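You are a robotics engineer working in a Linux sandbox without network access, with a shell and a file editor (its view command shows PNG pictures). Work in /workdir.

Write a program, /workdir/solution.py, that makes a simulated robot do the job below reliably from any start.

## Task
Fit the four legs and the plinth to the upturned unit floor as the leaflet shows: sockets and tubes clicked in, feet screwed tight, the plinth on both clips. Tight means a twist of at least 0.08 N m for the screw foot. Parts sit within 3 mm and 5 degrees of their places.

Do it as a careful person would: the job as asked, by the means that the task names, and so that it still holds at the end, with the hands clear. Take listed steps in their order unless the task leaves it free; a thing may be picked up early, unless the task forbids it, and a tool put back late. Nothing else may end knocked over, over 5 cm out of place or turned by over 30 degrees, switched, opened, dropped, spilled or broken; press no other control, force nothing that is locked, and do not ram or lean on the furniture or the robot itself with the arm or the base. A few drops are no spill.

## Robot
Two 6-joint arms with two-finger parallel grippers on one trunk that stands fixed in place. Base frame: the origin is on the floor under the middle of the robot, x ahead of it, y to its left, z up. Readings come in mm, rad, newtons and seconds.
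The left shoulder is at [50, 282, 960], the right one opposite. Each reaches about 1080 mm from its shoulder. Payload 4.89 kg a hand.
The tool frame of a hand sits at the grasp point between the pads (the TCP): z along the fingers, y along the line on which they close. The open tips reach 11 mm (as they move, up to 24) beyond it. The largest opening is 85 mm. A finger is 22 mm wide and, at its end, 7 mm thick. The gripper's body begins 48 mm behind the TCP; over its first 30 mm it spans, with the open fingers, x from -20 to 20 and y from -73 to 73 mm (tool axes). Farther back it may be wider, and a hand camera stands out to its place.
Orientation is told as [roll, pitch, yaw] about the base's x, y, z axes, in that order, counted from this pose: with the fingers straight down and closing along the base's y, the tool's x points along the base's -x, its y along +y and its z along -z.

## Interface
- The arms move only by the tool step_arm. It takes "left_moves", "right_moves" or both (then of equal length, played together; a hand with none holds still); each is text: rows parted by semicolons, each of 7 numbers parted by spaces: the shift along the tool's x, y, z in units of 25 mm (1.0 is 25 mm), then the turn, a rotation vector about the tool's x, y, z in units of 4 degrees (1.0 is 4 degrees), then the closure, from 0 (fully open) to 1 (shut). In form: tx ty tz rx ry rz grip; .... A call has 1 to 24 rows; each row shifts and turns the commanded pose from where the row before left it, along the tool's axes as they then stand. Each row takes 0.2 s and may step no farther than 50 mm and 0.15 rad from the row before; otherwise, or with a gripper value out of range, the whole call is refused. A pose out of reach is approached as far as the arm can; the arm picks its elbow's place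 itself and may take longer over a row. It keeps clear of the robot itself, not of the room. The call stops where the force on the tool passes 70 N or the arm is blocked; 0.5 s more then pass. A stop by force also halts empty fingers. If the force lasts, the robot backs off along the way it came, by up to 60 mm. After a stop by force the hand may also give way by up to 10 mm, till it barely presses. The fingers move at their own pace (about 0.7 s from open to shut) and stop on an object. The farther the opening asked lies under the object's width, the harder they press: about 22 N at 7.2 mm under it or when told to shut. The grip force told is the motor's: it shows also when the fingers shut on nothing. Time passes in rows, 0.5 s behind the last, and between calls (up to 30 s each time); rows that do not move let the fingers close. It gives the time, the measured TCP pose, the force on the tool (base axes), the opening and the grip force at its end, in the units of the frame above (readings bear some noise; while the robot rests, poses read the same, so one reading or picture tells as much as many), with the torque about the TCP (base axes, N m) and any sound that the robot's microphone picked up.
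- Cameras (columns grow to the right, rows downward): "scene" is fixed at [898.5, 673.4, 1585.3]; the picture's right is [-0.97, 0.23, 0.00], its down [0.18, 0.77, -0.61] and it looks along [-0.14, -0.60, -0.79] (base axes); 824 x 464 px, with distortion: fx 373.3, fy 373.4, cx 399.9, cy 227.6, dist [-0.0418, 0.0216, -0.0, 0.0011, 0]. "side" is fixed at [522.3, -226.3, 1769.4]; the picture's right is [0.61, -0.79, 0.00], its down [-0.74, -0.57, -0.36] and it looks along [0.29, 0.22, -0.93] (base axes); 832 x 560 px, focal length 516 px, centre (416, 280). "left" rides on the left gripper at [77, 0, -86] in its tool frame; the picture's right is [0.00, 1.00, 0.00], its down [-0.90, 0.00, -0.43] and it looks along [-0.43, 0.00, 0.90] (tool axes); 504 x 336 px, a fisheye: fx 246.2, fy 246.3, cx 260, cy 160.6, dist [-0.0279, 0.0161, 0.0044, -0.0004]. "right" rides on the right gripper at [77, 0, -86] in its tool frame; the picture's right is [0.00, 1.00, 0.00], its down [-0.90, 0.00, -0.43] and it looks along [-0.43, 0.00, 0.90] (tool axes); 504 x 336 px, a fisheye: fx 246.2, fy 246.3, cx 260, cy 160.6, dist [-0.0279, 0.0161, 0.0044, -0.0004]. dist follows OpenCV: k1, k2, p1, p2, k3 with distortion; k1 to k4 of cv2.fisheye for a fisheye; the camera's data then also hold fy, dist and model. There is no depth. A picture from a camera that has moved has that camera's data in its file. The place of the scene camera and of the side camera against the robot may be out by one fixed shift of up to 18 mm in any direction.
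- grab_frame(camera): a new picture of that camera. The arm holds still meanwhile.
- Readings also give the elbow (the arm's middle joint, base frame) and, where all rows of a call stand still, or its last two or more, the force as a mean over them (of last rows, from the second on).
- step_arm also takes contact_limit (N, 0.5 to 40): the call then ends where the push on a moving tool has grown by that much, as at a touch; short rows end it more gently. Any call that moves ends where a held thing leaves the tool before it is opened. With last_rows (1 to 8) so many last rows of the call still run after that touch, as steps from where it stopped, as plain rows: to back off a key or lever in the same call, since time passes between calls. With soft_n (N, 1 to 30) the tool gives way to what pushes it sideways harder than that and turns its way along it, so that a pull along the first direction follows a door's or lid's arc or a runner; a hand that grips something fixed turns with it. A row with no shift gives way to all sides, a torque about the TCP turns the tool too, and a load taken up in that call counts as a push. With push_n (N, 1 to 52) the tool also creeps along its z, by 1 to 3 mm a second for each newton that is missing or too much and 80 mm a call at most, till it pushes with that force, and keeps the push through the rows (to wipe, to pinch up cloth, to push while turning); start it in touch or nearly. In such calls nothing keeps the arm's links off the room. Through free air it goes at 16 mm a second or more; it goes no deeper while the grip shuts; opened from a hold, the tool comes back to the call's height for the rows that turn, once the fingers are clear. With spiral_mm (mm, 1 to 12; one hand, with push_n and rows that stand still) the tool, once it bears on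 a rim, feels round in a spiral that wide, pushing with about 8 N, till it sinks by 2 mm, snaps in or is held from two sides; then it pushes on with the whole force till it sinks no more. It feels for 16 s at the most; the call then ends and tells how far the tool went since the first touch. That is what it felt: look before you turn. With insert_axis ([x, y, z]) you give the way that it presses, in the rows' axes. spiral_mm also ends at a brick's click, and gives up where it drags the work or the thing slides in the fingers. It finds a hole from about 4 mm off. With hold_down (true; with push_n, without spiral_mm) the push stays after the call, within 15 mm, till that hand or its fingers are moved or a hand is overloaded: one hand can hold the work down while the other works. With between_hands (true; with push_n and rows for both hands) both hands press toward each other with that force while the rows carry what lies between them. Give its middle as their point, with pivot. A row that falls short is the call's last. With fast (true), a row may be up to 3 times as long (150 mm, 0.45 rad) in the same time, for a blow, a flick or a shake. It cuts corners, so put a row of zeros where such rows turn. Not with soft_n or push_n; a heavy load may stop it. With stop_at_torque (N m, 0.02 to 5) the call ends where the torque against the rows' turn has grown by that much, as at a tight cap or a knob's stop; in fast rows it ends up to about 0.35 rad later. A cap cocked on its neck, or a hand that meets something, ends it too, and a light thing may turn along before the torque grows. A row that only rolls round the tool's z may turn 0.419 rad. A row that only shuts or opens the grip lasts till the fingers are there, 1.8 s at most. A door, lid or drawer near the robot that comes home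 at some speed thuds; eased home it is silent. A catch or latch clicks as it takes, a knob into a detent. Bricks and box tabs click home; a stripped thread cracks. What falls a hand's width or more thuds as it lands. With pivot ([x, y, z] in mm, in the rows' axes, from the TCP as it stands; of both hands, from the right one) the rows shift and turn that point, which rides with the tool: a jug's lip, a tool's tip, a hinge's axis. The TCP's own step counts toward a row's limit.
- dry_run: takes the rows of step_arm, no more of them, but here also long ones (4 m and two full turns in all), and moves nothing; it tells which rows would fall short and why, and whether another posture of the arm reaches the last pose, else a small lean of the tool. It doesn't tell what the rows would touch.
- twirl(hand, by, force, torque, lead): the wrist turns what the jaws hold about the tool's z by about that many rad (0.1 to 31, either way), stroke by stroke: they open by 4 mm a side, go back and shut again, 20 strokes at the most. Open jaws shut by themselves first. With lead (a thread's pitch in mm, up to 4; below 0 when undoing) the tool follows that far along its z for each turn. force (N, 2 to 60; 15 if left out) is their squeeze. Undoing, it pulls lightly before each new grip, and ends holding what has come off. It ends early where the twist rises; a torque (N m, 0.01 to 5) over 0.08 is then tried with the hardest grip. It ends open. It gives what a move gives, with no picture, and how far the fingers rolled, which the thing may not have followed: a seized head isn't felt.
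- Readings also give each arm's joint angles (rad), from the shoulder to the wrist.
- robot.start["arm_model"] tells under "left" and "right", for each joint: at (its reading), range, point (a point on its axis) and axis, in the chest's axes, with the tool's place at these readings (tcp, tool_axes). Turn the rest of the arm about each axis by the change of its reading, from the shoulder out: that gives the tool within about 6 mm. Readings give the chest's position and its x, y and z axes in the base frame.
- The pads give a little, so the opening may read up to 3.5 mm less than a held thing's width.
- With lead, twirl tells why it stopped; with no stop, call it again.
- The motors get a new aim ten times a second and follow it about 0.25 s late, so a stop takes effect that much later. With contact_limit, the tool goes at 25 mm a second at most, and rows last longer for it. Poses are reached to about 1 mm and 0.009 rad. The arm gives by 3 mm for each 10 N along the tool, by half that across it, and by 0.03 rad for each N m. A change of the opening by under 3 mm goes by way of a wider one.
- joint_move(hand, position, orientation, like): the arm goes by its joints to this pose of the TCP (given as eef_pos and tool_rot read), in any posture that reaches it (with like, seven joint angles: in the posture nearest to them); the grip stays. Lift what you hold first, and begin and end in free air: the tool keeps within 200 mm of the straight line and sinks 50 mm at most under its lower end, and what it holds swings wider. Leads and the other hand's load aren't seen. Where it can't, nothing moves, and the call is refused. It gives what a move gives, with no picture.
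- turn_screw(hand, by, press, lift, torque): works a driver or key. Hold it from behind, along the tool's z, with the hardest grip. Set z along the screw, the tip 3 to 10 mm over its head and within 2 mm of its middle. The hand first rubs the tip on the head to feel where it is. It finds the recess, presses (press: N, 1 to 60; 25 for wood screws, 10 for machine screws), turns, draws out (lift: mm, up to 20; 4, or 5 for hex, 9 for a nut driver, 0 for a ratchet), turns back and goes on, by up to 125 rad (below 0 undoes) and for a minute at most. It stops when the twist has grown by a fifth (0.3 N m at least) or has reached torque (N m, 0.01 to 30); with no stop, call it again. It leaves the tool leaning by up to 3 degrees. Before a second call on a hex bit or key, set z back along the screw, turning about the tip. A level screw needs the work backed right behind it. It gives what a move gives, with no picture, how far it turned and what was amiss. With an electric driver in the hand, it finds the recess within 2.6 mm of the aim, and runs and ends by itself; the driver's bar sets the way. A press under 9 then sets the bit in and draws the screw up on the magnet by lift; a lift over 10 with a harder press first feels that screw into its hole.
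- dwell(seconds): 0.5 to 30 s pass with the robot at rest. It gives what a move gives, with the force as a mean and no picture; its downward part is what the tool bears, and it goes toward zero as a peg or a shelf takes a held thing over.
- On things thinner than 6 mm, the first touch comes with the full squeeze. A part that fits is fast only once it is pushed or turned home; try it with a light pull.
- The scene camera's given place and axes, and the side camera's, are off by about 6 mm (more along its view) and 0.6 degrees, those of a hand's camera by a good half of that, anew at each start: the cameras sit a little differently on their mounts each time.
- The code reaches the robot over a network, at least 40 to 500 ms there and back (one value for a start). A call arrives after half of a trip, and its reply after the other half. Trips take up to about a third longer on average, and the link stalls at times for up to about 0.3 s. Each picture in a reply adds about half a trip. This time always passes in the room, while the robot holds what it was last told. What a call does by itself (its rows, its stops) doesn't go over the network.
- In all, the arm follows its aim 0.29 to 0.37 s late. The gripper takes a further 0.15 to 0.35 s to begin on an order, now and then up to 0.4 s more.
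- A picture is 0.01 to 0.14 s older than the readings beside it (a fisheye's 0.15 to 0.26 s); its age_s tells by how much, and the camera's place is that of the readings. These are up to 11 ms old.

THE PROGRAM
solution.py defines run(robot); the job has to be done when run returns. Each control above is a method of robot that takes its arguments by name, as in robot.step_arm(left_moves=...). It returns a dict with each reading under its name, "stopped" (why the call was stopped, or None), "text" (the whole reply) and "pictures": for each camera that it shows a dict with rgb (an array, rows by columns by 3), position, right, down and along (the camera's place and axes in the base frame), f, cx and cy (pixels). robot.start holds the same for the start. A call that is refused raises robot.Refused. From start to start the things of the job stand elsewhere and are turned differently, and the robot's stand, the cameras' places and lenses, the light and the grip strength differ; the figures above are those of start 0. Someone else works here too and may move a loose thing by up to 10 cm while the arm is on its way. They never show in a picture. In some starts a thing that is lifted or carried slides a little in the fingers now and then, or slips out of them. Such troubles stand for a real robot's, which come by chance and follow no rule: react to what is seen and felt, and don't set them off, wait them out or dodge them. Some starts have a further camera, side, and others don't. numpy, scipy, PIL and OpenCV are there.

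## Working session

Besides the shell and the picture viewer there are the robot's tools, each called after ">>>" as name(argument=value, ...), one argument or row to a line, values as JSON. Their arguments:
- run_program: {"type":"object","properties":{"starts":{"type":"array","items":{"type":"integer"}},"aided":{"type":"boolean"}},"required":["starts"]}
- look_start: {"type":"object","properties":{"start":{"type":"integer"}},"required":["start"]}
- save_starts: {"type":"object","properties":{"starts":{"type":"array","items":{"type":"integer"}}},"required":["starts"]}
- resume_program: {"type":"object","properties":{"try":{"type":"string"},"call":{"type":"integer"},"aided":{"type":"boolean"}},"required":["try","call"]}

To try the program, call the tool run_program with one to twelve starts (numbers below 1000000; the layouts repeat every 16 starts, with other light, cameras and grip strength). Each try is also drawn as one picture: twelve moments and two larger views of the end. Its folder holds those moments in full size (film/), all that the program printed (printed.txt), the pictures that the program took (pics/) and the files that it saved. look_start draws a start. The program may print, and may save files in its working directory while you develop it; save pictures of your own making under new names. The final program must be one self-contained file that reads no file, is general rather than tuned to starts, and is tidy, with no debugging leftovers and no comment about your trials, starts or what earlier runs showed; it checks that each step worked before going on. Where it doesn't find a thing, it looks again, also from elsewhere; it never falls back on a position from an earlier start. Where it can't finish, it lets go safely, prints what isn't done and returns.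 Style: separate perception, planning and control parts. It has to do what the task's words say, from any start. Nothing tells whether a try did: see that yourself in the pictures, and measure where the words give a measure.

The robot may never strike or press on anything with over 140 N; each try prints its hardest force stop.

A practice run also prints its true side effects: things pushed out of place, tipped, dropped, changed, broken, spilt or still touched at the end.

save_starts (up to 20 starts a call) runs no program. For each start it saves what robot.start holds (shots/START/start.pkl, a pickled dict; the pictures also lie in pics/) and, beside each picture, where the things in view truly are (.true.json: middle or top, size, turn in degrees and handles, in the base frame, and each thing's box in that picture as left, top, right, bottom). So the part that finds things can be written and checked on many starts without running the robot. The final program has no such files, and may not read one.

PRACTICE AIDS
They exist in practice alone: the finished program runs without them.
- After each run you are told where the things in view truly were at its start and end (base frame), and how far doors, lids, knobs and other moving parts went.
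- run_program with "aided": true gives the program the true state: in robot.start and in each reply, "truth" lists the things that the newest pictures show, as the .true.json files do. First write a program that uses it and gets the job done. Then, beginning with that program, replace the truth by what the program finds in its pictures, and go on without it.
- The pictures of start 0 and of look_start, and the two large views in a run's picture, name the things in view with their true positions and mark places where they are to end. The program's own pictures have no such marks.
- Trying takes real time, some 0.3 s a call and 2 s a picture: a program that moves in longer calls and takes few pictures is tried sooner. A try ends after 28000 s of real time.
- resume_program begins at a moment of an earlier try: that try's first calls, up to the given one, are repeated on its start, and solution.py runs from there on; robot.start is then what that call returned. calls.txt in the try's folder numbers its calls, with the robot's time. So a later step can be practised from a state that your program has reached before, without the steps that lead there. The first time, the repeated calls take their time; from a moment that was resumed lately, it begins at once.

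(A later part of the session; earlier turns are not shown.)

```bash
cd /workdir; cat dev/src/40_plan.py
```

```text
# ======================================================================================
# Planning
# ======================================================================================

ROW_SHIFT, ROW_TURN, ROW_ROLL = 45.0, 0.14, 0.38        # the most that one row is asked to do
YAWS = np.arange(0, 360, 15) * DEG
LEANS = np.arange(-56, 57, 8) * DEG
PAD_POINT, PAD_HALF_WIDTH = 13.0, 11.0                  # a part is pinched this far back from the tips
ROOMS = (16.0, 8.0)                                     # opening to spare round a part, ample and scant
WIDTH = {SOCKET: 46.0, TUBE: 37.0, FOOT: 56.0, CLIP: 46.0, PLINTH: 16.0}
PINCH_LEVEL = {SOCKET: 0.0, TUBE: 88.0, FOOT: 39.0, CLIP: 0.0, PLINTH: 128.0}
TIPS_ABOVE = {SOCKET: 18.0, TUBE: 0.0, FOOT: 0.0, CLIP: 3.0, PLINTH: 0.0}
# A part that lies on its head is pinched elsewhere: (width, level).
HEAD_DOWN_PINCH = {SOCKET: (58.0, 14.0), TUBE: (37.0, 30.0), FOOT: (42.0, 13.0), CLIP: (46.0, 4.0)}


@dataclass
class Grasp:
    """A way to hold a part: the tool's pose in the part's frame, the width pinched and the room left round it."""
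    hand: Arm
    shape: Shape
    tool: np.ndarray
    width: float
    room: float
    cost: float
    source: np.ndarray = None       # where the part was taken from
    tries: int = 0                  # how often fitting it has been tried in this hold
    skew: float = 0.0               # how far the hand is out of square with a plinth's faces

    @property
    def opening(self):
        return self.width + self.room

    def held(self, place):
        return Thing(self.shape, place @ inverse(self.tool))

    @property
    def spheres(self):
        """The hand together with points on the part."""
        points = carry(inverse(self.tool), self.shape.rim[::3])
        return np.vstack([hand_spheres(self.opening), np.pad(points, ((0, 0), (0, 1)))])


def line(start, end, step=ROW_SHIFT, angle=ROW_TURN):
    """Poses along the straight way from start (left out) to end, one for each row."""
    vector = rotation_between(start, end)
    count = int(max(1, np.ceil(apart(start, end) / step), np.ceil(np.linalg.norm(vector) / angle)))
    shares = np.arange(1, count + 1)[:, None] / count
    axes = start[:3, :3] @ Rotation.from_rotvec(shares * vector).as_matrix()
    return list(frame(axes, start[:3, 3] + shares * (end[:3, 3] - start[:3, 3])))


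def through(poses, step=ROW_SHIFT):
    return [pose for start, end in zip(poses, poses[1:]) for pose in line(start, end, step)]


# ---- keeping clear

def gaps_to(things, table, centres, radii):
    """The smallest gap between each set of spheres and the things or the table; told up to 40 mm.

    The heights of the table and of the flat boards on it are well known, so gaps to them count threefold.
    """
    gaps = np.minimum(3 * (centres[..., 2] - radii - table), 40)
    for thing in things:
        near = length(centres - thing.middle) - radii < thing.shape.size + 40
        gap = thing.distance(centres[near]) - np.broadcast_to(radii, near.shape)[near]
        gaps[near] = np.minimum(gaps[near], gap * (3 if thing.shape.holes else 1))
    return gaps.min(-1)


def clearance(arm, poses, hand, world):
    """The gap that is left at each pose of a move, over whatever low things may lie unseen on the table."""
    return gaps_to(world.things() + arm.partner, world.table + 25, *arm.spheres(poses, hand))


def rate(arm, poses, way, hand, world, part, touched):
    """What it costs to take or leave a part with the tool at each of the poses; infinite where it can't be done.

    The tool goes off by the straight way and then upward. It may come very near the touched things.
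    The part, if one is given, has to come clear along the same way.
    """
    slack = np.minimum(arm.slack(poses), arm.slack(frame(origin=way) @ poses))
    gap, things = np.where(slack > 5, 40.0, 0.0), world.things(touched) + arm.partner
    for share, height in ((0, 0), (1, 0), (1, 50), (1, 120), (0.33, 0), (0.66, 0), (1, 25), (1, 85), (1, 160)):
        live = np.flatnonzero(gap > 2.5)
        if not len(live):
            break
        station = arm.pulled_in(frame(origin=share * way + height * Z) @ poses[live])
        spheres = arm.spheres(station, hand)
        gap[live] = np.minimum(gap[live], gaps_to(things, world.table, *spheres))
        gap[live] *= gaps_to(touched, world.table, *spheres) > 0.8
        if height and part:
            load = carry(part.pose, part.shape.rim[::4])
            gap[live] *= gaps_to(things, world.table, load + (station - poses[live])[:, None, :3, 3], 0) > 0
    _, out, _, _, splay, roll = arm.posture(poses).T
    cost = ramp(slack, 45, 5) + 2.5 * ramp(gap, 16, 2.5) + (splay / 0.9) ** 2 + 0.3 * (roll / 3) ** 4 + out / 2000
    for tried in world.tried:
        alike = length(poses[:, :3, :3] - tried[:3, :3]).max(1) < 0.45
        cost += 2.0 * alike * (length(poses[:, :3, 3] - tried[:3, 3]) < 25)
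    return np.where(gap > 2.5, cost, np.inf)


def swing(arm, start, end):
    """Rows from start to end along which the posture changes evenly."""
    first, last = arm.posture(start), arm.posture(end)
    rough = arm.pose(np.linspace(first, last, 9))
    need = max(max(apart(a, b) / ROW_SHIFT, length(rotation_between(a, b)) / ROW_TURN) for a, b in zip(rough, rough[1:]))
    return list(arm.pose(np.linspace(first, last, int(8.2 * need) + 2))[1:])


def climb(arm, pose, height):
    """Poses straight up from pose to the height, drawn in where the arm's reach ends."""
    rise = max(height - pose[2, 3], 0)
    return list(arm.pulled_in(raised(pose, np.linspace(0, rise, int(np.ceil(rise / 38)) + 1))))


def plan_travel(arm, start, end, hand, world):
    """A way from start to end: up, across at the lowest height that is clear, and down."""
    best, widest = None, 3.0
    for height in max(start[2, 3], end[2, 3]) + np.arange(0, 330, 30):
        up, down = climb(arm, start, height), climb(arm, end, height)[::-1]
        across = swing(arm, up[-1], down[0])
        dense = np.array(through([up[-1]] + across, 15))
        gap = clearance(arm, dense, hand, world).min()
        if gap > widest + 2:
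            best, widest = up[1:] + across + down[1:], gap
        if widest > 20:
            break
    if best is None:
        raise Failure("no clear way for the arm")
    return through([start] + best)


def plan_views(arms, point, world, count, height=270.0):
    """Tool poses, count for each arm, from which its camera sees the point from far-apart sides."""
    yaw, lean, aim = lattice(YAWS, np.arange(-16, 41, 8) * DEG, (0.0, 0.35)).reshape(-1, 3).T
    turned = tool_pose((0, 0, 0), yaw, lean)
    camera = turned @ CAMERA_ON_TOOL
    rays = camera[:, :3, 2] - aim[:, None] * camera[:, :3, 1]
    level = world.table + height + camera[:, 2, 3]
    eyes = point - rays * ((point[2] - level) / np.minimum(rays[:, 2], -0.1))[:, None]
    plans, taken = [], []
    for arm in arms:
        poses = arm.pulled_in(frame(turned[:, :3, :3], eyes - camera[:, :3, 3]), 12)
        seen_from = poses @ CAMERA_ON_TOOL
        sight = unit(point - seen_from[:, :3, 3])
        merit = 250 / length(point - seen_from[:, :3, 3]) * (np.sum(sight * unit(rays), 1) > 0.96) * (sight[:, 2] < -0.5)
        merit *= (arm.slack(poses) > 5) * (clearance(arm, poses, hand_spheres(FULL_OPENING), world) > 25)
        for thing in world.things():
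            if thing.distance(point[None])[0] > 1:
                merit *= thing.entry(point, seen_from[:, :3, 3] - point) > 1
        merit *= (arm.posture(poses)[:, 1] > 220) & (abs(arm.posture(poses)[:, 5]) < 2.7)
        chosen = []
        for _ in range(count):
            fresh = np.min([np.minimum(length(sight - other), 0.7) for other in taken] + [np.full(len(sight), 0.7)], 0)
            if (merit * fresh).max() > 0.06:
                chosen.append(np.argmax(merit * fresh))
                taken.append(sight[chosen[-1]])
        plans += [(arm, poses[index]) for index in sorted(chosen, key=lambda index: arm.posture(poses[index])[5])]
    return plans


# ---- taking a part and putting it on a leg

def pinch(shape, yaw, lean):
    """Tool poses in a part's frame that pinch it across its axis."""
    corner = PAD_POINT * np.cos(lean) + PAD_HALF_WIDTH * abs(np.sin(lean))
    width, level = WIDTH[shape], np.maximum(PINCH_LEVEL[shape], TIPS_ABOVE[shape] + corner)
    if np.min(np.abs(lean)) > 100 * DEG:
        width, level = HEAD_DOWN_PINCH[shape]
    return shift(0, 0, level) @ tool_pose((0, 0, 0), yaw, lean) @ shift(0, 0, PAD_POINT - finger_tip(width))


def way_off(part):
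    """The straight way by which open fingers come clear of a part."""
    if slant(part.pose) > STANDING:
        return 45 * Z
    return part.pose[:3, 2] * {TUBE: 62, PLINTH: 45}.get(part.shape, 36)


def rate_pinches(arm, part, world, room, leans=LEANS):
    """The grasps of a part for each of YAWS and leans, with what it costs to take it so."""
    yaw, lean = lattice(YAWS, leans).reshape(-1, 2).T
    width = HEAD_DOWN_PINCH[part.shape][0] if abs(leans).min() > 100 * DEG else WIDTH[part.shape]
    tools = pinch(part.shape, yaw, lean)
    poses = part.pose @ tools
    cost = rate(arm, poses, way_off(part), hand_spheres(width + room, width), world, part, [part])
    steep = np.maximum(np.arccos(np.clip(-poses[:, 2, 2], -1, 1)), abs(lean) * (abs(lean) < 60 * DEG))
    cost += (steep / 0.9) ** 2 + 0.4 * steep + 1.5 * (room < ROOMS[0]) + abs(poses[:, 2, 1])
    if part.shape is CLIP:
        shut = hand_spheres(width)
        cost += 2.0 * (abs(np.sin(yaw)) < np.cos(35 * DEG))
        cost[(part.distance(carry(poses, shut[:, :3])) - shut[:, 3]).min(1) < -0.5] = np.inf
        cost[abs(np.sin(yaw)) < np.cos(62 * DEG)] = np.inf
    return [Grasp(arm, part.shape, tool, width, room, each) for tool, each in zip(tools, cost)]


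def rate_mounts(arm, shape, tools, leg, world, opening):
    """Cost of bringing a part to its leg with each tool pose (in the part's frame), and how far short it is let go.

    A foot is let go on top of its thread, and a clip as far down the tube as the hand can follow it.
    """
    hand, heights, costs = hand_spheres(opening, WIDTH[shape]), {CLIP: (1, 20, 38), FOOT: (THREAD,)}.get(shape, (0,)), []
    for height in heights:
        part = Thing(shape, raised(world.seated(shape, leg), height))
        way = max(ENTRY[shape] + 12 - height, way_off(part)[2]) * Z
        touched = world.leg(leg) + [other for other in world.stock(shape) if world.leg_under(other) == leg]
        costs.append(rate(arm, part.pose @ tools, way, hand, world, part, touched) + height / 60)
    return np.min(costs, 0), np.take(heights, np.argmin(costs, 0))


def spin_cost(shape, spin):
    """A clip is best put on well short of facing outward, as tightening the foot turns it on clockwise."""
    return 0.2 * ((spin - 127 * DEG) % (2 * np.pi)) * (shape is CLIP)


def plan_fitting(arms, parts, leg, world):
    """The (part, grasp) by which one of the parts goes to the leg in one carry most easily; None if none can."""
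    shape, plans = parts[0].shape, []
    tools = pinch(shape, *lattice(YAWS, LEANS).reshape(-1, 2).T)
    for arm in arms:
        mount = rate_mounts(arm, shape, tools, leg, world, WIDTH[shape] + ROOMS[0])[0].reshape(len(YAWS), len(LEANS))
        mount = np.min([np.roll(mount, -steps, 0) + spin_cost(shape, spin) for steps, spin in enumerate(YAWS)], 0)
        for part, room in itertools.product(parts, ROOMS) if np.isfinite(mount).any() else ():
            for grasp, extra in zip(rate_pinches(arm, part, world, room), mount.ravel()):
                grasp.cost += extra
                plans.append((part, grasp))
    return min((plan for plan in plans if np.isfinite(plan[1].cost)), key=lambda plan: plan[1].cost, default=None)


def plan_mount(grasp, leg, world):
    """The pose, in the panel's frame, in which the held part is let go on the leg."""
    arm, seat = grasp.hand, world.seat(grasp.shape, leg)
    angles = np.arange(0, 360, 7.5) * DEG
    spins = turn(Z, angles)
    costs, heights = rate_mounts(arm, grasp.shape, spins @ grasp.tool, leg, world, grasp.opening)
    costs += spin_cost(grasp.shape, angles)
    costs += 0.1 * abs(arm.posture(world.panel.pose @ seat @ spins @ grasp.tool) - arm.posture(arm.place))[:, 5]
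    if not np.isfinite(costs).any():
        raise Failure(f"the {grasp.shape.name} cannot reach its place as it is held")
    return raised(seat, heights[costs.argmin()]) @ spins[costs.argmin()]


@dataclass
class Strokes:
    """How a hand turns a foot: leaning by lean, clockwise from the yaw first to the yaw last."""
    hand: Arm
    seat: np.ndarray
    lean: float
    first: float
    last: float

    def at(self, yaw, level=0.0):
        return raised(self.seat, level) @ pinch(FOOT, yaw, self.lean)

    def arc(self, start, end, levels=(0.0, 0.0), step=ROW_ROLL):
        count = int(abs(end - start) / min(step, ROW_TURN if self.lean else ROW_ROLL)) + 2
        return list(self.at(np.linspace(start, end, count), np.linspace(*levels, count)))

    @property
    def yaw(self):
        middle = (self.first + self.last) / 2
        return middle + wrap(heading(inverse(self.seat) @ self.hand.place @ TOOL_DOWN) - middle)


def plan_strokes(arms, leg, world):
    """The way to turn a leg's foot in the longest strokes."""
    seat = world.seated(FOOT, leg)
    foot, hand, plans = Thing(FOOT, raised(seat, THREAD)), hand_spheres(WIDTH[FOOT] + ROOMS[0]), []
    for arm, lean in itertools.product(arms, np.array([0, 6, 12, 18, 26, 34]) * DEG):
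        yaws = arm.posture(seat @ TOOL_DOWN)[0] - heading(seat) + np.arange(18, -19, -1) * 7.5 * DEG
        clear = np.isfinite(rate(arm, foot.pose @ pinch(FOOT, yaws, lean), 32 * Z, hand, world, foot, world.leg(leg)))
        runs, count = ndimage.label(clear)
        stroke = yaws[runs == 1 + np.bincount(runs)[1:].argmax()] if count else yaws[:1]
        if stroke[0] - stroke[-1] > 85 * DEG:
            ease = (stroke[0] - stroke[-1]) * (3 if lean == 0 else 1 - lean) + 0.3 * (apart(arm.place, seat) < 150)
            plans.append((ease + arm.slack(seat @ TOOL_DOWN) / 1000, Strokes(arm, seat, lean, stroke[0], stroke[-1])))
    if not plans:
        raise Failure("no arm reaches a foot to turn it")
    return max(plans, key=lambda plan: plan[0])[1]


# ---- putting a part down for a while

def free_spots(world, part, keep_clear):
    """The best few places on the table to put a part, and what each costs; keep_clear are spheres to stay off."""
    points = bench_grid(world.table + 10, 20, BENCH).reshape(-1, 3)
    points = points[inside(world.work_area, points) > -10]
    room = np.min([thing.distance(points) for thing in world.things([part])], 0)
    cost = 2 * ramp(room, 130, 45) + ramp(points[:, 0], 700, 950) + abs(points[:, 1] - world.panel.pose[1, 3]) / 500
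    cost += length(points - part.middle) / 1500 + np.where(room > (75 if slant(part.pose) > STANDING else 45), 0, np.inf)
    for x, y, _, radius in keep_clear:
        cost[length(points[:, :2] - (x, y)) < radius + 45] = np.inf
    spots = []
    while len(spots) < 8 and np.isfinite(cost).any():
        spots.append((points[cost.argmin()], cost.min()))
        cost[length(points - spots[-1][0]) < 70] = np.inf
    return spots


def plan_set_down(grasp, part, world, keep_clear=()):
    """Where to leave a held part, upright if it can be and else on its side: (cost, its pose)."""
    turned = tool_pose((0, 0, 0), *lattice(YAWS, np.arange(-56, 57, 4) * DEG).reshape(-1, 2).T)
    poses = turned @ inverse(grasp.tool)
    tilts = slant(poses)
    sides = [tilt * DEG for tilt, _ in RESTS[part.shape] if 60 < tilt < 120]
    topples = (5 if part.shape is TUBE else 30) * DEG
    rest = 0 if tilts.min() < topples else min(sides[0], 60 * DEG) if part.shape is CLIP else sides[0]
    fitting = abs(tilts - rest) < abs(tilts - rest).min() + 1 * DEG
    poses, turned = poses[fitting], turned[fitting]
    rims = carry(poses, part.shape.rim)
    poses[:, :3, 3] -= np.column_stack([rims.mean(1)[:, :2], rims[..., 2].min(1)])
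    facing = 0.5 * (1 + poses[:, 0, 2]) if rest else abs(poses[:, 1, 1]) * (part.shape is CLIP)
    hand, best = hand_spheres(grasp.opening, grasp.width), (np.inf, None)
    for spot, extra in free_spots(world, part, keep_clear):
        placed = shift(*spot[:2], world.table + 0.5) @ poses
        cost = rate(grasp.hand, placed @ grasp.tool, 60 * Z, hand, world, Thing(part.shape, placed[0]), [part])
        cost += extra + facing + 2 * rest + abs(tilts - rest).min() * 4
        if cost.min() < best[0]:
            best = cost.min(), placed[cost.argmin()]
    return best


def all_grasps(arms, part, world):
    """The cheapest feasible grasp of a part for each arm and lean, the cheapest first."""
    families = [LEANS]
    if slant(part.pose) > STANDING:
        families += [np.array([-90, -75, 75, 90]) * DEG, np.array([-150, -135, -120, 120, 135, 150]) * DEG]
    grasps = []
    for arm, leans in itertools.product(arms, families):
        options = [rate_pinches(arm, part, world, room, leans) for room in ROOMS]
        for index in range(len(leans)):
            grasps.append(min((grasp for each in options for grasp in each[index::len(leans)]), key=lambda g: g.cost))
    return sorted((grasp for grasp in grasps if np.isfinite(grasp.cost)), key=lambda grasp: grasp.cost)


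def plan_relay(arms, part, world, keep_clear=()):
    """The (part, grasp, pose) that takes a part to a better place or a better way up; None if there is none."""
    def steepness(grasp):
        return max(np.arccos(-grasp.tool[2, 2]) - LEANS.max() - 0.01, 0)

    plans = []
    for grasp in sorted(all_grasps(arms, part, world), key=lambda grasp: grasp.cost + 3 * (steepness(grasp) > 0))[:10]:
        cost, pose = plan_set_down(grasp, part, world, keep_clear)
        if pose is not None:
            plans.append((grasp.cost + cost, (part, grasp, pose)))
        if len(plans) == 4:
            break
    return min(plans, key=lambda plan: plan[0])[1] if plans else None


def plan_way_clear(arms, parts, world):
    """A relay of one of the parts or, where none can be taken, of a part that is in the way; None if neither."""
    for part in parts:
        if plan := plan_relay(arms, part, world):
            return plan
    options = []
    for part in parts:
        alone = copy.copy(world)
        alone.loose = [part] + world.stock(PLINTH)
        for grasp in all_grasps(arms, part, alone):
            poses = raised(part.pose @ grasp.tool, np.array([0, 40, 80]))
            centres, radii = grasp.hand.spheres(poses, hand_spheres(grasp.opening))
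            blockers = [other for other in world.loose
                        if other not in alone.loose and (other.distance(centres) - radii).min() < 8]
            low = centres[0, :, 2] - radii < world.table + 135
            options.append((len(blockers) + grasp.cost, blockers, np.column_stack([centres[0], radii])[low]))
    for _, blockers, corridor in sorted(options, key=lambda option: option[0])[:3]:
        for blocker in blockers:
            if plan := plan_relay(arms, blocker, world, corridor):
                return plan
    return None


# ---- the plinth

PLINTH_READY = shift(0, 10, 31) @ PLINTH_SEAT       # clear of the tongues, the pockets just above them
PLINTH_RUN_IN = 300.0                               # it comes in lengthways, in front of the legs
TIP_OUT = ((3.2, 0), (3.5, 8), (5.5, 16), (10, 19), (15, 20), (20, 21))     # (degrees, mm up) that its stand allows


def plinth_pinches(steepest=52, offsets=(-20, -10, 0, 10, 20)):
    """Tool poses in the plinth's frame that pinch its top edge, and what each costs."""
    leans = np.arange(-steepest, steepest + 1, 4) * DEG
    offset, yaw, lean = lattice(offsets, (0, np.pi), leans).reshape(-1, 3).T
    return shift(offset, 0, 0) @ pinch(PLINTH, yaw, lean), abs(offset) / 25 + (lean / 0.9) ** 2 + 0.4 * abs(lean)


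def skewed(tool, angle):
    """A pinch of the plinth, turned about the line along which the top edge is pinched."""
    edge = shift(0, 0, PINCH_LEVEL[PLINTH])
    return edge @ turn(X, angle) @ inverse(edge) @ tool


def plan_plinth(arms, plinth, world):
    """The grasp that takes the plinth from where it stands onto the clips; None if there is none.

    Where it stands too far off to be pinched squarely, the pinch is skewed as little as will do.
    """
    width, seat = WIDTH[PLINTH], world.seated(PLINTH, None)
    way = (world.panel.pose @ PLINTH_READY - seat)[:3, 3]
    for size in np.arange(0, 46, 3) * DEG:
        tools, effort = plinth_pinches(36, (0,)) if size else plinth_pinches()
        plans, room = [], ROOMS[0] + 36 * np.sin(size)
        for arm, skew in itertools.product(arms, {-size, size}):
            poses, hand = plinth.pose @ skewed(tools, skew), hand_spheres(width + room, width)
            cost = -arm.slack(poses) / 3 if skew else effort.copy()
            cost += rate(arm, poses, way_off(plinth), hand, world, plinth, [plinth])
            cost += rate(arm, seat @ tools, way, hand_spheres(width + ROOMS[0], width), world, None, [plinth])
            plans.append(Grasp(arm, PLINTH, skewed(tools[cost.argmin()], skew), width, room, cost.min(), skew=skew))
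        if np.isfinite(min(plan.cost for plan in plans)):
            return min(plans, key=lambda plan: plan.cost)
    return None


def plan_tip_out(grasp):
    """Tool poses that ease the plinth up in its stand and tip it toward the arm, till a skewed pinch is square.

    A skewed pinch bears little, so it is at all times as square as the arm's reach lets it be.
    """
    path, tools = [grasp.source @ grasp.tool], skewed(grasp.tool, grasp.skew * np.linspace(-1, 0, 61))
    for tilt, rise in TIP_OUT:
        poses = grasp.source @ shift(0, 0, rise) @ turn(X, np.sign(grasp.skew) * tilt * DEG) @ tools
        path.append(poses[np.argmax(grasp.hand.slack(poses) > 3)])
    return through(path, 2.5)


def plan_run_in(grasp, world):
    """Tool poses along which the held plinth comes in front of the legs, from whichever side is clearer."""
    ways, share = [], np.linspace(1, 0, 16)
    for side in (-1, 1):
        aside = shift(side * PLINTH_RUN_IN * share, 6 * ramp(share, 0, 0.2), 10 * ramp(share, 0, 0.5))
        poses = world.panel.pose @ aside @ PLINTH_READY @ grasp.tool
        slack = grasp.hand.slack(poses)
        ways.append((min(clearance(grasp.hand, poses, grasp.spheres, world).min(), slack.min()) + slack[0] / 1000, poses))
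    room, poses = max(ways, key=lambda way: way[0])
    if room < 1:
        raise Failure("no clear way for the plinth to the legs")
    return list(poses)


# ---- bringing the panel within reach

MOST_SHIFT, MOST_TURN = 38.0, 22 * DEG      # the panel stays this near to where it was laid
DRAG_RADIUS = 110.0                         # the mean lever of the friction under the panel


def dragged(pose, leg, steps):
    """The panel's poses, for each of the directions, as it is dragged step by step by one socket."""
    poses = []
    for step in steps:
        lever = carry(pose, np.array([[*PANEL.holes[leg], 0]]))[..., 0, :] - pose[..., :3, 3]
        across = np.cross(Z, lever)
        spin = np.sum(across * step, -1) / (DRAG_RADIUS ** 2 + length(lever) ** 2)
        pose = frame(origin=pose[..., :3, 3] + step - spin[..., None] * across) @ turn(Z, spin) @ frame(pose[..., :3, :3])
        poses.append(pose)
    return np.array(poses)


def plan_drag(arms, world):
    """A (leg, grasp, offset) that brings the plinth's seat nearer to the arm that fetches it; None if none helps."""
    plinth, panel = world.stock(PLINTH)[0], world.panel.pose
    plan = plan_plinth(arms, plinth, world.finished(panel))
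    tools = plinth_pinches(36)[0]
    arm = max(arms, key=lambda arm: arm.slack(plinth.pose @ tools).max())
    tools = tools[arm.slack(plinth.pose @ tools) > 5][::3]
    if (plan and plan.cost < 3 and not plan.skew) or not len(tools):
        return None

    def worth(poses):
        return np.minimum(arm.slack((poses @ PLINTH_READY)[..., None, :, :] @ tools).max(-1), 30)

    directions = np.stack([np.cos(YAWS), np.sin(YAWS), 0 * YAWS], -1)
    rim, drags = PANEL.rim[PANEL.rim[:, 2] == -18][::2] + 9 * Z, []
    for leg in range(4):
        poses = dragged(panel, leg, [6 * directions] * 12)
        change = inverse(world.first_place) @ poses
        gaps = [thing.distance(carry(poses, rim)).min(-1) - min(thing.distance(carry(panel, rim)).min() - 1, 12)
                for thing in world.things([world.panel, *world.fitted.values()])]
        allowed = (np.min(gaps, 0) > 0) & (length(change[..., :3, 3]) < MOST_SHIFT) & (abs(heading(change)) < MOST_TURN)
        gain = (worth(poses) - worth(panel) - 0.3 * np.arange(12)[:, None]) * np.logical_and.accumulate(allowed)
        step, way = np.unravel_index(gain.argmax(), gain.shape)
        drags.append((gain.max(), leg, 6 * (step + 1) * directions[way]))
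    for gain, leg, offset in sorted(drags, key=lambda drag: -drag[0]):
        socket = world.fitted[SOCKET, leg]
        for grasp in all_grasps(arms, socket, world) if gain > 8 else ():
            end = frame(origin=offset) @ socket.pose @ grasp.tool
            if np.isfinite(rate(grasp.hand, end[None], 36 * Z, hand_spheres(grasp.opening), world, None, [socket])[0]):
                return leg, grasp, offset
    return None
```

```bash
cd /workdir; cat dev/src/50_control.py; sed -n 1,300p dev/src/60_job.py
```

```text
# ======================================================================================
# Control
# ======================================================================================

ROWS_PER_CALL = 24
SQUEEZE = 12.0                  # the fingers are told this much less than a part's width
MISHAPS = ("pop", "thud", "crack")


class Link:
    """The robot, its latest readings and what it has heard since the last motion began."""

    def __init__(self, robot):
        self.robot, self.reading, self.heard = robot, robot.start, ""

    def play(self, paths, rest=0, **options):
        """Takes each hand along its poses, a row for each; returns whether a stop in the options ended it."""
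        count = max(map(len, paths.values())) + rest
        rows = {hand.name + "_moves": hand.rows(path, count) for hand, path in paths.items()}
        self.heard = ""
        for first in range(0, count, ROWS_PER_CALL):
            moves = {name: "; ".join(texts[first:first + ROWS_PER_CALL]) for name, texts in rows.items()}
            try:
                self.reading = self.robot.step_arm(**moves, **options)
            except self.robot.Refused as refusal:
                raise Failure(f"a move was refused: {refusal}") from refusal
            self.heard += str(self.reading.get("heard") or "")
            reason = self.reading["stopped"]
            if reason and "left the tool" in reason:
                raise Failure("the part slipped out of the fingers")
            if any(sound in self.heard for sound in MISHAPS):
                raise Failure(f"heard a {self.heard}")
            if reason and not options:
                raise Failure(f"a move was stopped: {reason}")
            if reason:
                return True
        return False


class Hand(Arm):
    """One arm with its gripper and its camera."""

    def __init__(self, name, link):
        super().__init__(name, link.reading)
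        self.link, self.camera, self.closure = link, Camera(), 0.0
        self.grasp = None           # how it holds a part, while it does

    def read(self, name):
        return np.array(self.link.reading[f"{self.name}_{name}"], float)

    @property
    def place(self):
        return frame(Rotation.from_euler("xyz", self.read("tool_rot")).as_matrix(), self.read("eef_pos")) @ TOOL_DOWN

    @property
    def opening(self):
        return float(self.read("width"))

    @property
    def load(self):
        return self.grasp.held(self.place)

    def rows(self, path, count):
        poses = [self.place] + list(path)
        poses += poses[-1:] * (count + 1 - len(poses))
        steps = [(*(inverse(a) @ b)[:3, 3] / 25, *rotation_between(a, b) / (4 * DEG), self.closure)
                 for a, b in zip(poses, poses[1:])]
        return [" ".join(f"{number:.4f}" for number in step) for step in steps]

    def follow(self, path, rest=0, **options):
        stopped = self.link.play({self: path}, rest, **options)
        if self.grasp and not self.holds(self.grasp.width):
            raise Failure(f"the {self.grasp.shape.name} is no longer between the fingers")
        return stopped

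    def move(self, pose, step=ROW_SHIFT, rest=0, **options):
        return self.follow(line(self.place, pose, step), rest, **options)

    def arrive(self, pose, within=1.2):
        """Makes up for what a longer move has left over, and comes to rest."""
        for _ in range(3):
            self.move(pose, 15, rest=1)
            if apart(self.place, pose) < within:
                return
        if apart(self.place, pose) > 3 * within:
            raise Failure(f"the {self.name} hand falls short")

    def feel(self, pose, limit=6.0, step=10.0):
        """Moves slowly toward the pose; returns whether it touched something on the way."""
        return self.move(pose, step, contact_limit=limit)

    def rise(self, height, step=15.0, **options):
        return self.follow(through(climb(self, self.place, self.place[2, 3] + height), step), **options)

    def press(self, force, spiral):
        """Presses down with the force, feeling round for the hole."""
        down = [round(float(number), 3) for number in -self.place[2, :3]]
        self.follow([], rest=2, push_n=force, spiral_mm=spiral, insert_axis=down)

    def set_opening(self, opening):
        """Sets what the fingers are told in all rows from now on."""
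        self.closure = float(np.clip(1 - opening / FULL_OPENING, 0, 1))

    def grip(self, opening):
        self.set_opening(opening)
        self.follow([], rest=1)

    def holds(self, width):
        return self.opening > width - 7

    def close_on(self, shape, width, room=ROOMS[0]):
        self.grip(width - SQUEEZE)
        if not self.holds(width) or self.opening > width + max(room - 12, 4):
            raise Failure(f"the fingers did not close on a {shape.name}")

    def look(self, screens=()):
        picture = self.link.robot.grab_frame(camera=self.name)["pictures"][self.name]
        return View(picture, self.camera, self.opening, screens)


SWEEP_HEIGHT = 1090.0
# Stations of the left hand as (x, y, yaw, lean); the right hand mirrors them.
SWEEP = ((330, 300, 0, 0), (560, 180, 0, 0), (730, 430, 0, 0), (870, 220, 0, 14), (860, 400, -90, 0),
         (600, 200, -90, 0), (400, 500, -60, 0))
OVER_PARTS = 175.0              # at this height over the table the fingers clear all loose parts
TIGHT = 0.08                    # N m
FACING = 2.5 * DEG              # a clip this near to outward takes the plinth
MOST_TRIES = 14                 # of any one step


class Scout:
    """Takes the hands about, and keeps the world up to date with their cameras."""

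    def __init__(self, robot):
        self.link = Link(robot)
        self.hands = [Hand(name, self.link) for name in ("left", "right")]
        self.active = self.hands[0]
        self.world = None
        self.sweeps = 0

    # ---- getting about

    def other(self, hand):
        return self.hands[hand is self.hands[0]]

    @property
    def carrier(self):
        return next((hand for hand in self.hands if hand.grasp), None)

    def note_partners(self):
        """Tells each arm where the other will be while it works: parked, or where it is if it has a load."""
        for hand in self.hands:
            self.other(hand).partner = hand.bulk(hand.place) + [hand.load] if hand.grasp else hand.bulk(hand.parking)

    def park(self, hand):
        if apart(hand.place, hand.parking) > 30:
            hand.partner = self.other(hand).bulk(self.other(hand).place)
            hand.follow(plan_travel(hand, hand.place, hand.parking, hand_spheres(FULL_OPENING), self.world))
        self.note_partners()

    def travel(self, hand, goal, exact=True):
        """Takes a hand to the goal, the other arm out of the way unless it holds something."""
        other = self.other(hand)
        if other.grasp is None:
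            self.park(other)
        self.active = hand
        self.note_partners()
        spheres = hand.grasp.spheres if hand.grasp else hand_spheres(FULL_OPENING * (1 - hand.closure))
        hand.follow(plan_travel(hand, hand.place, goal, spheres, self.world), rest=0 if exact else 3)
        if exact:
            hand.arrive(goal)

    def look_at(self, point, count, hands=None, height=270.0):
        """Pictures of a point from several sides, count from each hand; a hand with a load looks alone."""
        if hands is None:
            hands = [self.carrier] if self.carrier else [self.active, self.other(self.active)]
        self.note_partners()
        views = []
        for hand, pose in plan_views(hands, point, self.world, count + 2 * bool(hands[0].grasp), height):
            if not hand.grasp:
                hand.set_opening(FULL_OPENING)
            self.travel(hand, pose, exact=False)
            views.append(hand.look([hand.load] if hand.grasp else []))
        if not views:
            raise Failure("no camera can be brought to see the place")
        return views

    def sweep(self):
        """Pictures of the whole bench from above, each time from other places."""
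        views, aside = [], (0, 70, 35)[self.sweeps % 3]
        self.sweeps += 1
        for hand in (self.active, self.other(self.active)):
            if self.world:
                self.park(hand)
            hand.set_opening(FULL_OPENING)
        self.link.play({hand: through([hand.place] + climb(hand, hand.place, SWEEP_HEIGHT)) for hand in self.hands})
        for x, y, yaw, lean in SWEEP:
            goals = [tool_pose((x - aside, (y + aside) * hand.side, SWEEP_HEIGHT), yaw * DEG * hand.side, lean * DEG)
                     for hand in self.hands]
            self.link.play({hand: line(hand.place, goal) for hand, goal in zip(self.hands, goals)}, rest=3)
            views += [hand.look() for hand in self.hands]
        return views

    # ---- finding things

    def survey(self):
        views = self.sweep()
        panel = find_panel(views)
        if panel is None:
            raise Failure("the panel is not to be seen")
        balance_white(views, panel)
        self.world = World(panel)
        views += self.look_at(panel.pose[:3, 3], 3, height=340)
        if calibrate(views, panel) < 0.6:
            raise Failure("the panel's edges cannot be made out")
        world = self.world = World(panel)
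        world.table_outline = find_table(views, world.table)
        world.loose += find_plinth(views, world.table)
        world.boards = find_boards(views, world)
        self.add_parts(views, BENCH, fallen=False)
        world.holder = find_holder(views, world)
        laid_out = [carry(panel.pose, PANEL.rim)] + [part.middle[None] for part in world.loose if part.shape is not PLINTH]
        world.work_area = ConvexHull(np.vstack(laid_out)[:, :2]).equations

    def missing(self, shape):
        known = self.world.loose + list(self.world.fitted.values()) + [hand.grasp for hand in self.hands if hand.grasp]
        return STOCK[shape] - sum(part.shape is shape for part in known)

    def add_parts(self, views, window, fallen=True):
        if self.missing(PLINTH):
            self.world.loose += find_plinth(views, self.world.table)
        for shapes in ((SOCKET, TUBE, FOOT), (CLIP,)):
            shapes = [shape for shape in shapes if self.missing(shape) > 0]
            for part in find_parts(shapes, views, self.world, window, fallen) if shapes else ():
                if self.missing(part.shape) > 0:
                    self.world.loose.append(part)

    def search(self):
        """Looks over the whole bench for missing parts."""
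        self.add_parts(self.sweep(), BENCH)

    def look_again(self, place):
        """Finds anew the loose parts round a place, and those that have gone from there."""
        world = self.world
        views = self.look_at(np.array([*place[:2], world.table + 30]), 3)
        gone = [part for view in views for part in gone_parts(view, world, place, 350)]
        doubtful = [part for part in world.loose if length((part.middle - place)[:2]) < 130 or gone.count(part) > 1]
        world.loose = [part for part in world.loose if part not in doubtful]
        self.add_parts(views, around(place, 220))
        for part in doubtful:
            alone = all(other.distance(part.middle[None])[0] > 15 for other in world.loose)
            if self.missing(part.shape) > 0 and alone and likeness(part, views, world.things()) > 0.75:
                world.loose.append(part)

    def check_panel(self):
        """Finds the panel anew, and with it which parts are on each leg; returns the views."""
        world = self.world
        views = self.look_at(world.panel.pose[:3, 3], 3, height=310)
        if not follow_panel(views, world) and not seek_panel(views, world):
            raise Failure("the panel is not to be seen where it was")
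        for leg in range(4):
            self.check_leg(leg, views)
        return views

    def check_leg(self, leg, views):
        """Forgets the parts that have come off a leg, and notes a missing one that has dropped onto it."""
        world = self.world
        world.loose = [part for part in world.loose if world.leg_under(part) != leg]
        stack = [shape for shape in (SOCKET, TUBE, FOOT) if (shape, leg) in world.fitted]
        while stack and not find_on_leg(stack[-1], leg, views, world):
            del world.fitted[stack.pop(), leg]
        if (CLIP, leg) in world.fitted and FOOT not in stack and not (TUBE in stack and find_on_leg(CLIP, leg, views, world)):
            del world.fitted[CLIP, leg]
        for shape in ((SOCKET,), (TUBE,), (CLIP, FOOT), (CLIP,))[len(stack)]:
            wanted = (shape, leg) in PLACES and (shape, leg) not in world.fitted and self.missing(shape) > 0
            if wanted and (part := find_on_leg(shape, leg, views, world)):
                if shape in (CLIP, FOOT):
                    world.fitted[shape, leg] = part
                else:
                    world.loose.append(part)


class Fitter(Scout):
    """Does the job step by step, and checks each step."""

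    def __init__(self, robot):
        super().__init__(robot)
        self.tight, self.faced = set(), set()
        self.drags_left, self.inspected = 3, False

    # ---- taking a part and letting it go

    def confirm(self, hand, part):
        view = hand.look()
        if not follow_part(part, view, self.world) or gone_parts(view, self.world, part.middle, 120):
            raise Failure(f"things round the {part.shape.name} are no longer as they were")

    def reach_for(self, part, grasp):
        """Comes down to a part, checking its place on the way, and closes on it."""
        hand = grasp.hand

        def outside():
            return frame(origin=way_off(part)) @ part.pose @ grasp.tool

        self.world.tried.append(part.pose @ grasp.tool)
        hand.set_opening(grasp.opening)
        descent = climb(hand, outside(), self.world.table + OVER_PARTS)[::-1]
        self.travel(hand, descent[0])
        self.confirm(hand, part)
        if len(descent) > 1:
            hand.follow(through(descent, 20))
            hand.arrive(outside())
            self.confirm(hand, part)
        hand.arrive(outside())
        if hand.feel(part.pose @ grasp.tool):
            raise Failure(f"the fingers met something on their way to the {part.shape.name}")
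        hand.arrive(part.pose @ grasp.tool)
        self.confirm(hand, part)
        hand.close_on(part.shape, grasp.width, grasp.room)

    def take(self, part, grasp):
        self.reach_for(part, grasp)
        self.world.loose.remove(part)
        grasp.hand.grasp, grasp.source = grasp, part.pose

    def lift(self, hand):
        if hand.rise(length(way_off(hand.load)), 10, contact_limit=20):
            raise Failure(f"the {hand.grasp.shape.name} does not come free")

    def see_load(self, hand, view):
        """Corrects the grasp for how the part really sits between the fingers."""
        hand.grasp.tool = inverse(follow_held(hand.load, hand.place, view, self.world.things())) @ hand.place

    def let_go(self, hand):
        grasp, part = hand.grasp, hand.load
        hand.grasp = None
        hand.grip(grasp.opening)
        hand.rise(max(part.top - hand.place[2, 3] + 40, 40), rest=3)

    def set_down(self, hand, pose=None):
        """Leaves the held part on the table: at the pose, else at a free place, else where it came from."""
        grasp = hand.grasp
        if pose is None and grasp.shape is not PLINTH:
            pose = plan_set_down(grasp, hand.load, self.world)[1]
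        pose = grasp.source if pose is None else pose
        self.travel(hand, hand.pulled_in(raised(pose, 45) @ grasp.tool))
        self.see_load(hand, hand.look())
        if hand.feel(raised(pose, 7) @ grasp.tool) and apart(hand.load.pose, pose) > 20:
            raise Failure(f"the place for the {grasp.shape.name} is not free")
        hand.feel(raised(pose, -3) @ grasp.tool, 2.0, 1.2)
        self.world.loose.append(hand.load)
        self.let_go(hand)
        self.look_again(pose[:3, 3])

    # ---- the legs

    def bring(self, hand, leg):
        """Takes the held part to just over its leg; returns where it is to be let go, in the panel's frame."""
        grasp, world = hand.grasp, self.world
        target = plan_mount(grasp, leg, world)
        mouth = shift(0, 0, SEAT_LEVEL[grasp.shape] + ENTRY[grasp.shape] - target[2, 3]) @ target
        self.travel(hand, hand.pulled_in(raised(world.panel.pose @ mouth, 22) @ grasp.tool))
        view = hand.look()
        if not follow_panel([view], world, [hand.load]):
            raise Failure("the panel is not where it was")
        self.see_load(hand, view)
        if hand.feel(raised(world.panel.pose @ mouth, 6) @ grasp.tool):
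            hand.rise(4)
        return target

    def click_in(self, hand, goal):
        """Presses a socket or a tube home. One that isn't heard to click has to hold a light pull."""
        hand.press(25, 5)
        if "snap" not in self.link.heard:
            pressed = hand.place
            hand.rise(4, 2, rest=3)
            if pressed[2, 3] - goal[2, 3] > 6 or hand.read("wrist_force")[2] > -2.5:
                raise Failure(f"the {hand.grasp.shape.name} did not click in")
            hand.move(pressed, 2)
        hand.feel(frame(goal[:3, :3], (*goal[:2, 3], hand.place[2, 3])), 4.0, 1.5)

    def slide_on(self, hand, goal):
        """Lowers a clip or a foot over the tube, feeling for its way if it doesn't go down at once."""
        hand.feel(goal)
        if hand.place[2, 3] - goal[2, 3] > 4:
            hand.press(6, 4)
        if hand.place[2, 3] - goal[2, 3] > 5:
            raise Failure(f"the {hand.grasp.shape.name} did not go down to its place")

    def mount(self, hand, leg, target):
        shape, world = hand.grasp.shape, self.world
        goal = world.panel.pose @ target @ hand.grasp.tool
        (self.click_in if shape in (SOCKET, TUBE) else self.slide_on)(hand, goal)
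        world.fit(shape, leg, target if shape is FOOT else world.seat(shape, leg) @ turn(Z, heading(target)))
        self.tight.discard(leg)
        self.faced.discard(leg)
        self.let_go(hand)
        part = world.fitted[shape, leg]
        view, others = hand.look(), world.things([part])
        if share_in_view(part, view, others) > 0.4 and likeness(part, [view], others) < 0.3:
            raise Failure(f"the {shape.name} is not to be seen on its leg")

    def fit_part(self, shape, leg):
        world, hand = self.world, self.carrier
        if hand is None:
            standing = [part for part in world.stock(shape) if world.leg_under(part) == leg]
            plan = plan_fitting(self.hands, standing or world.stock(shape), leg, world)
            if plan is None:
                return self.clear_way(standing or world.stock(shape))
            self.take(*plan)
            hand = self.carrier
            if standing:
                spin = heading(inverse(world.panel.pose) @ hand.load.pose)
                return self.mount(hand, leg, world.seat(shape, leg) @ turn(Z, spin))
            self.lift(hand)
        hand.grasp.tries += 1
        self.mount(hand, leg, self.bring(hand, leg))
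```

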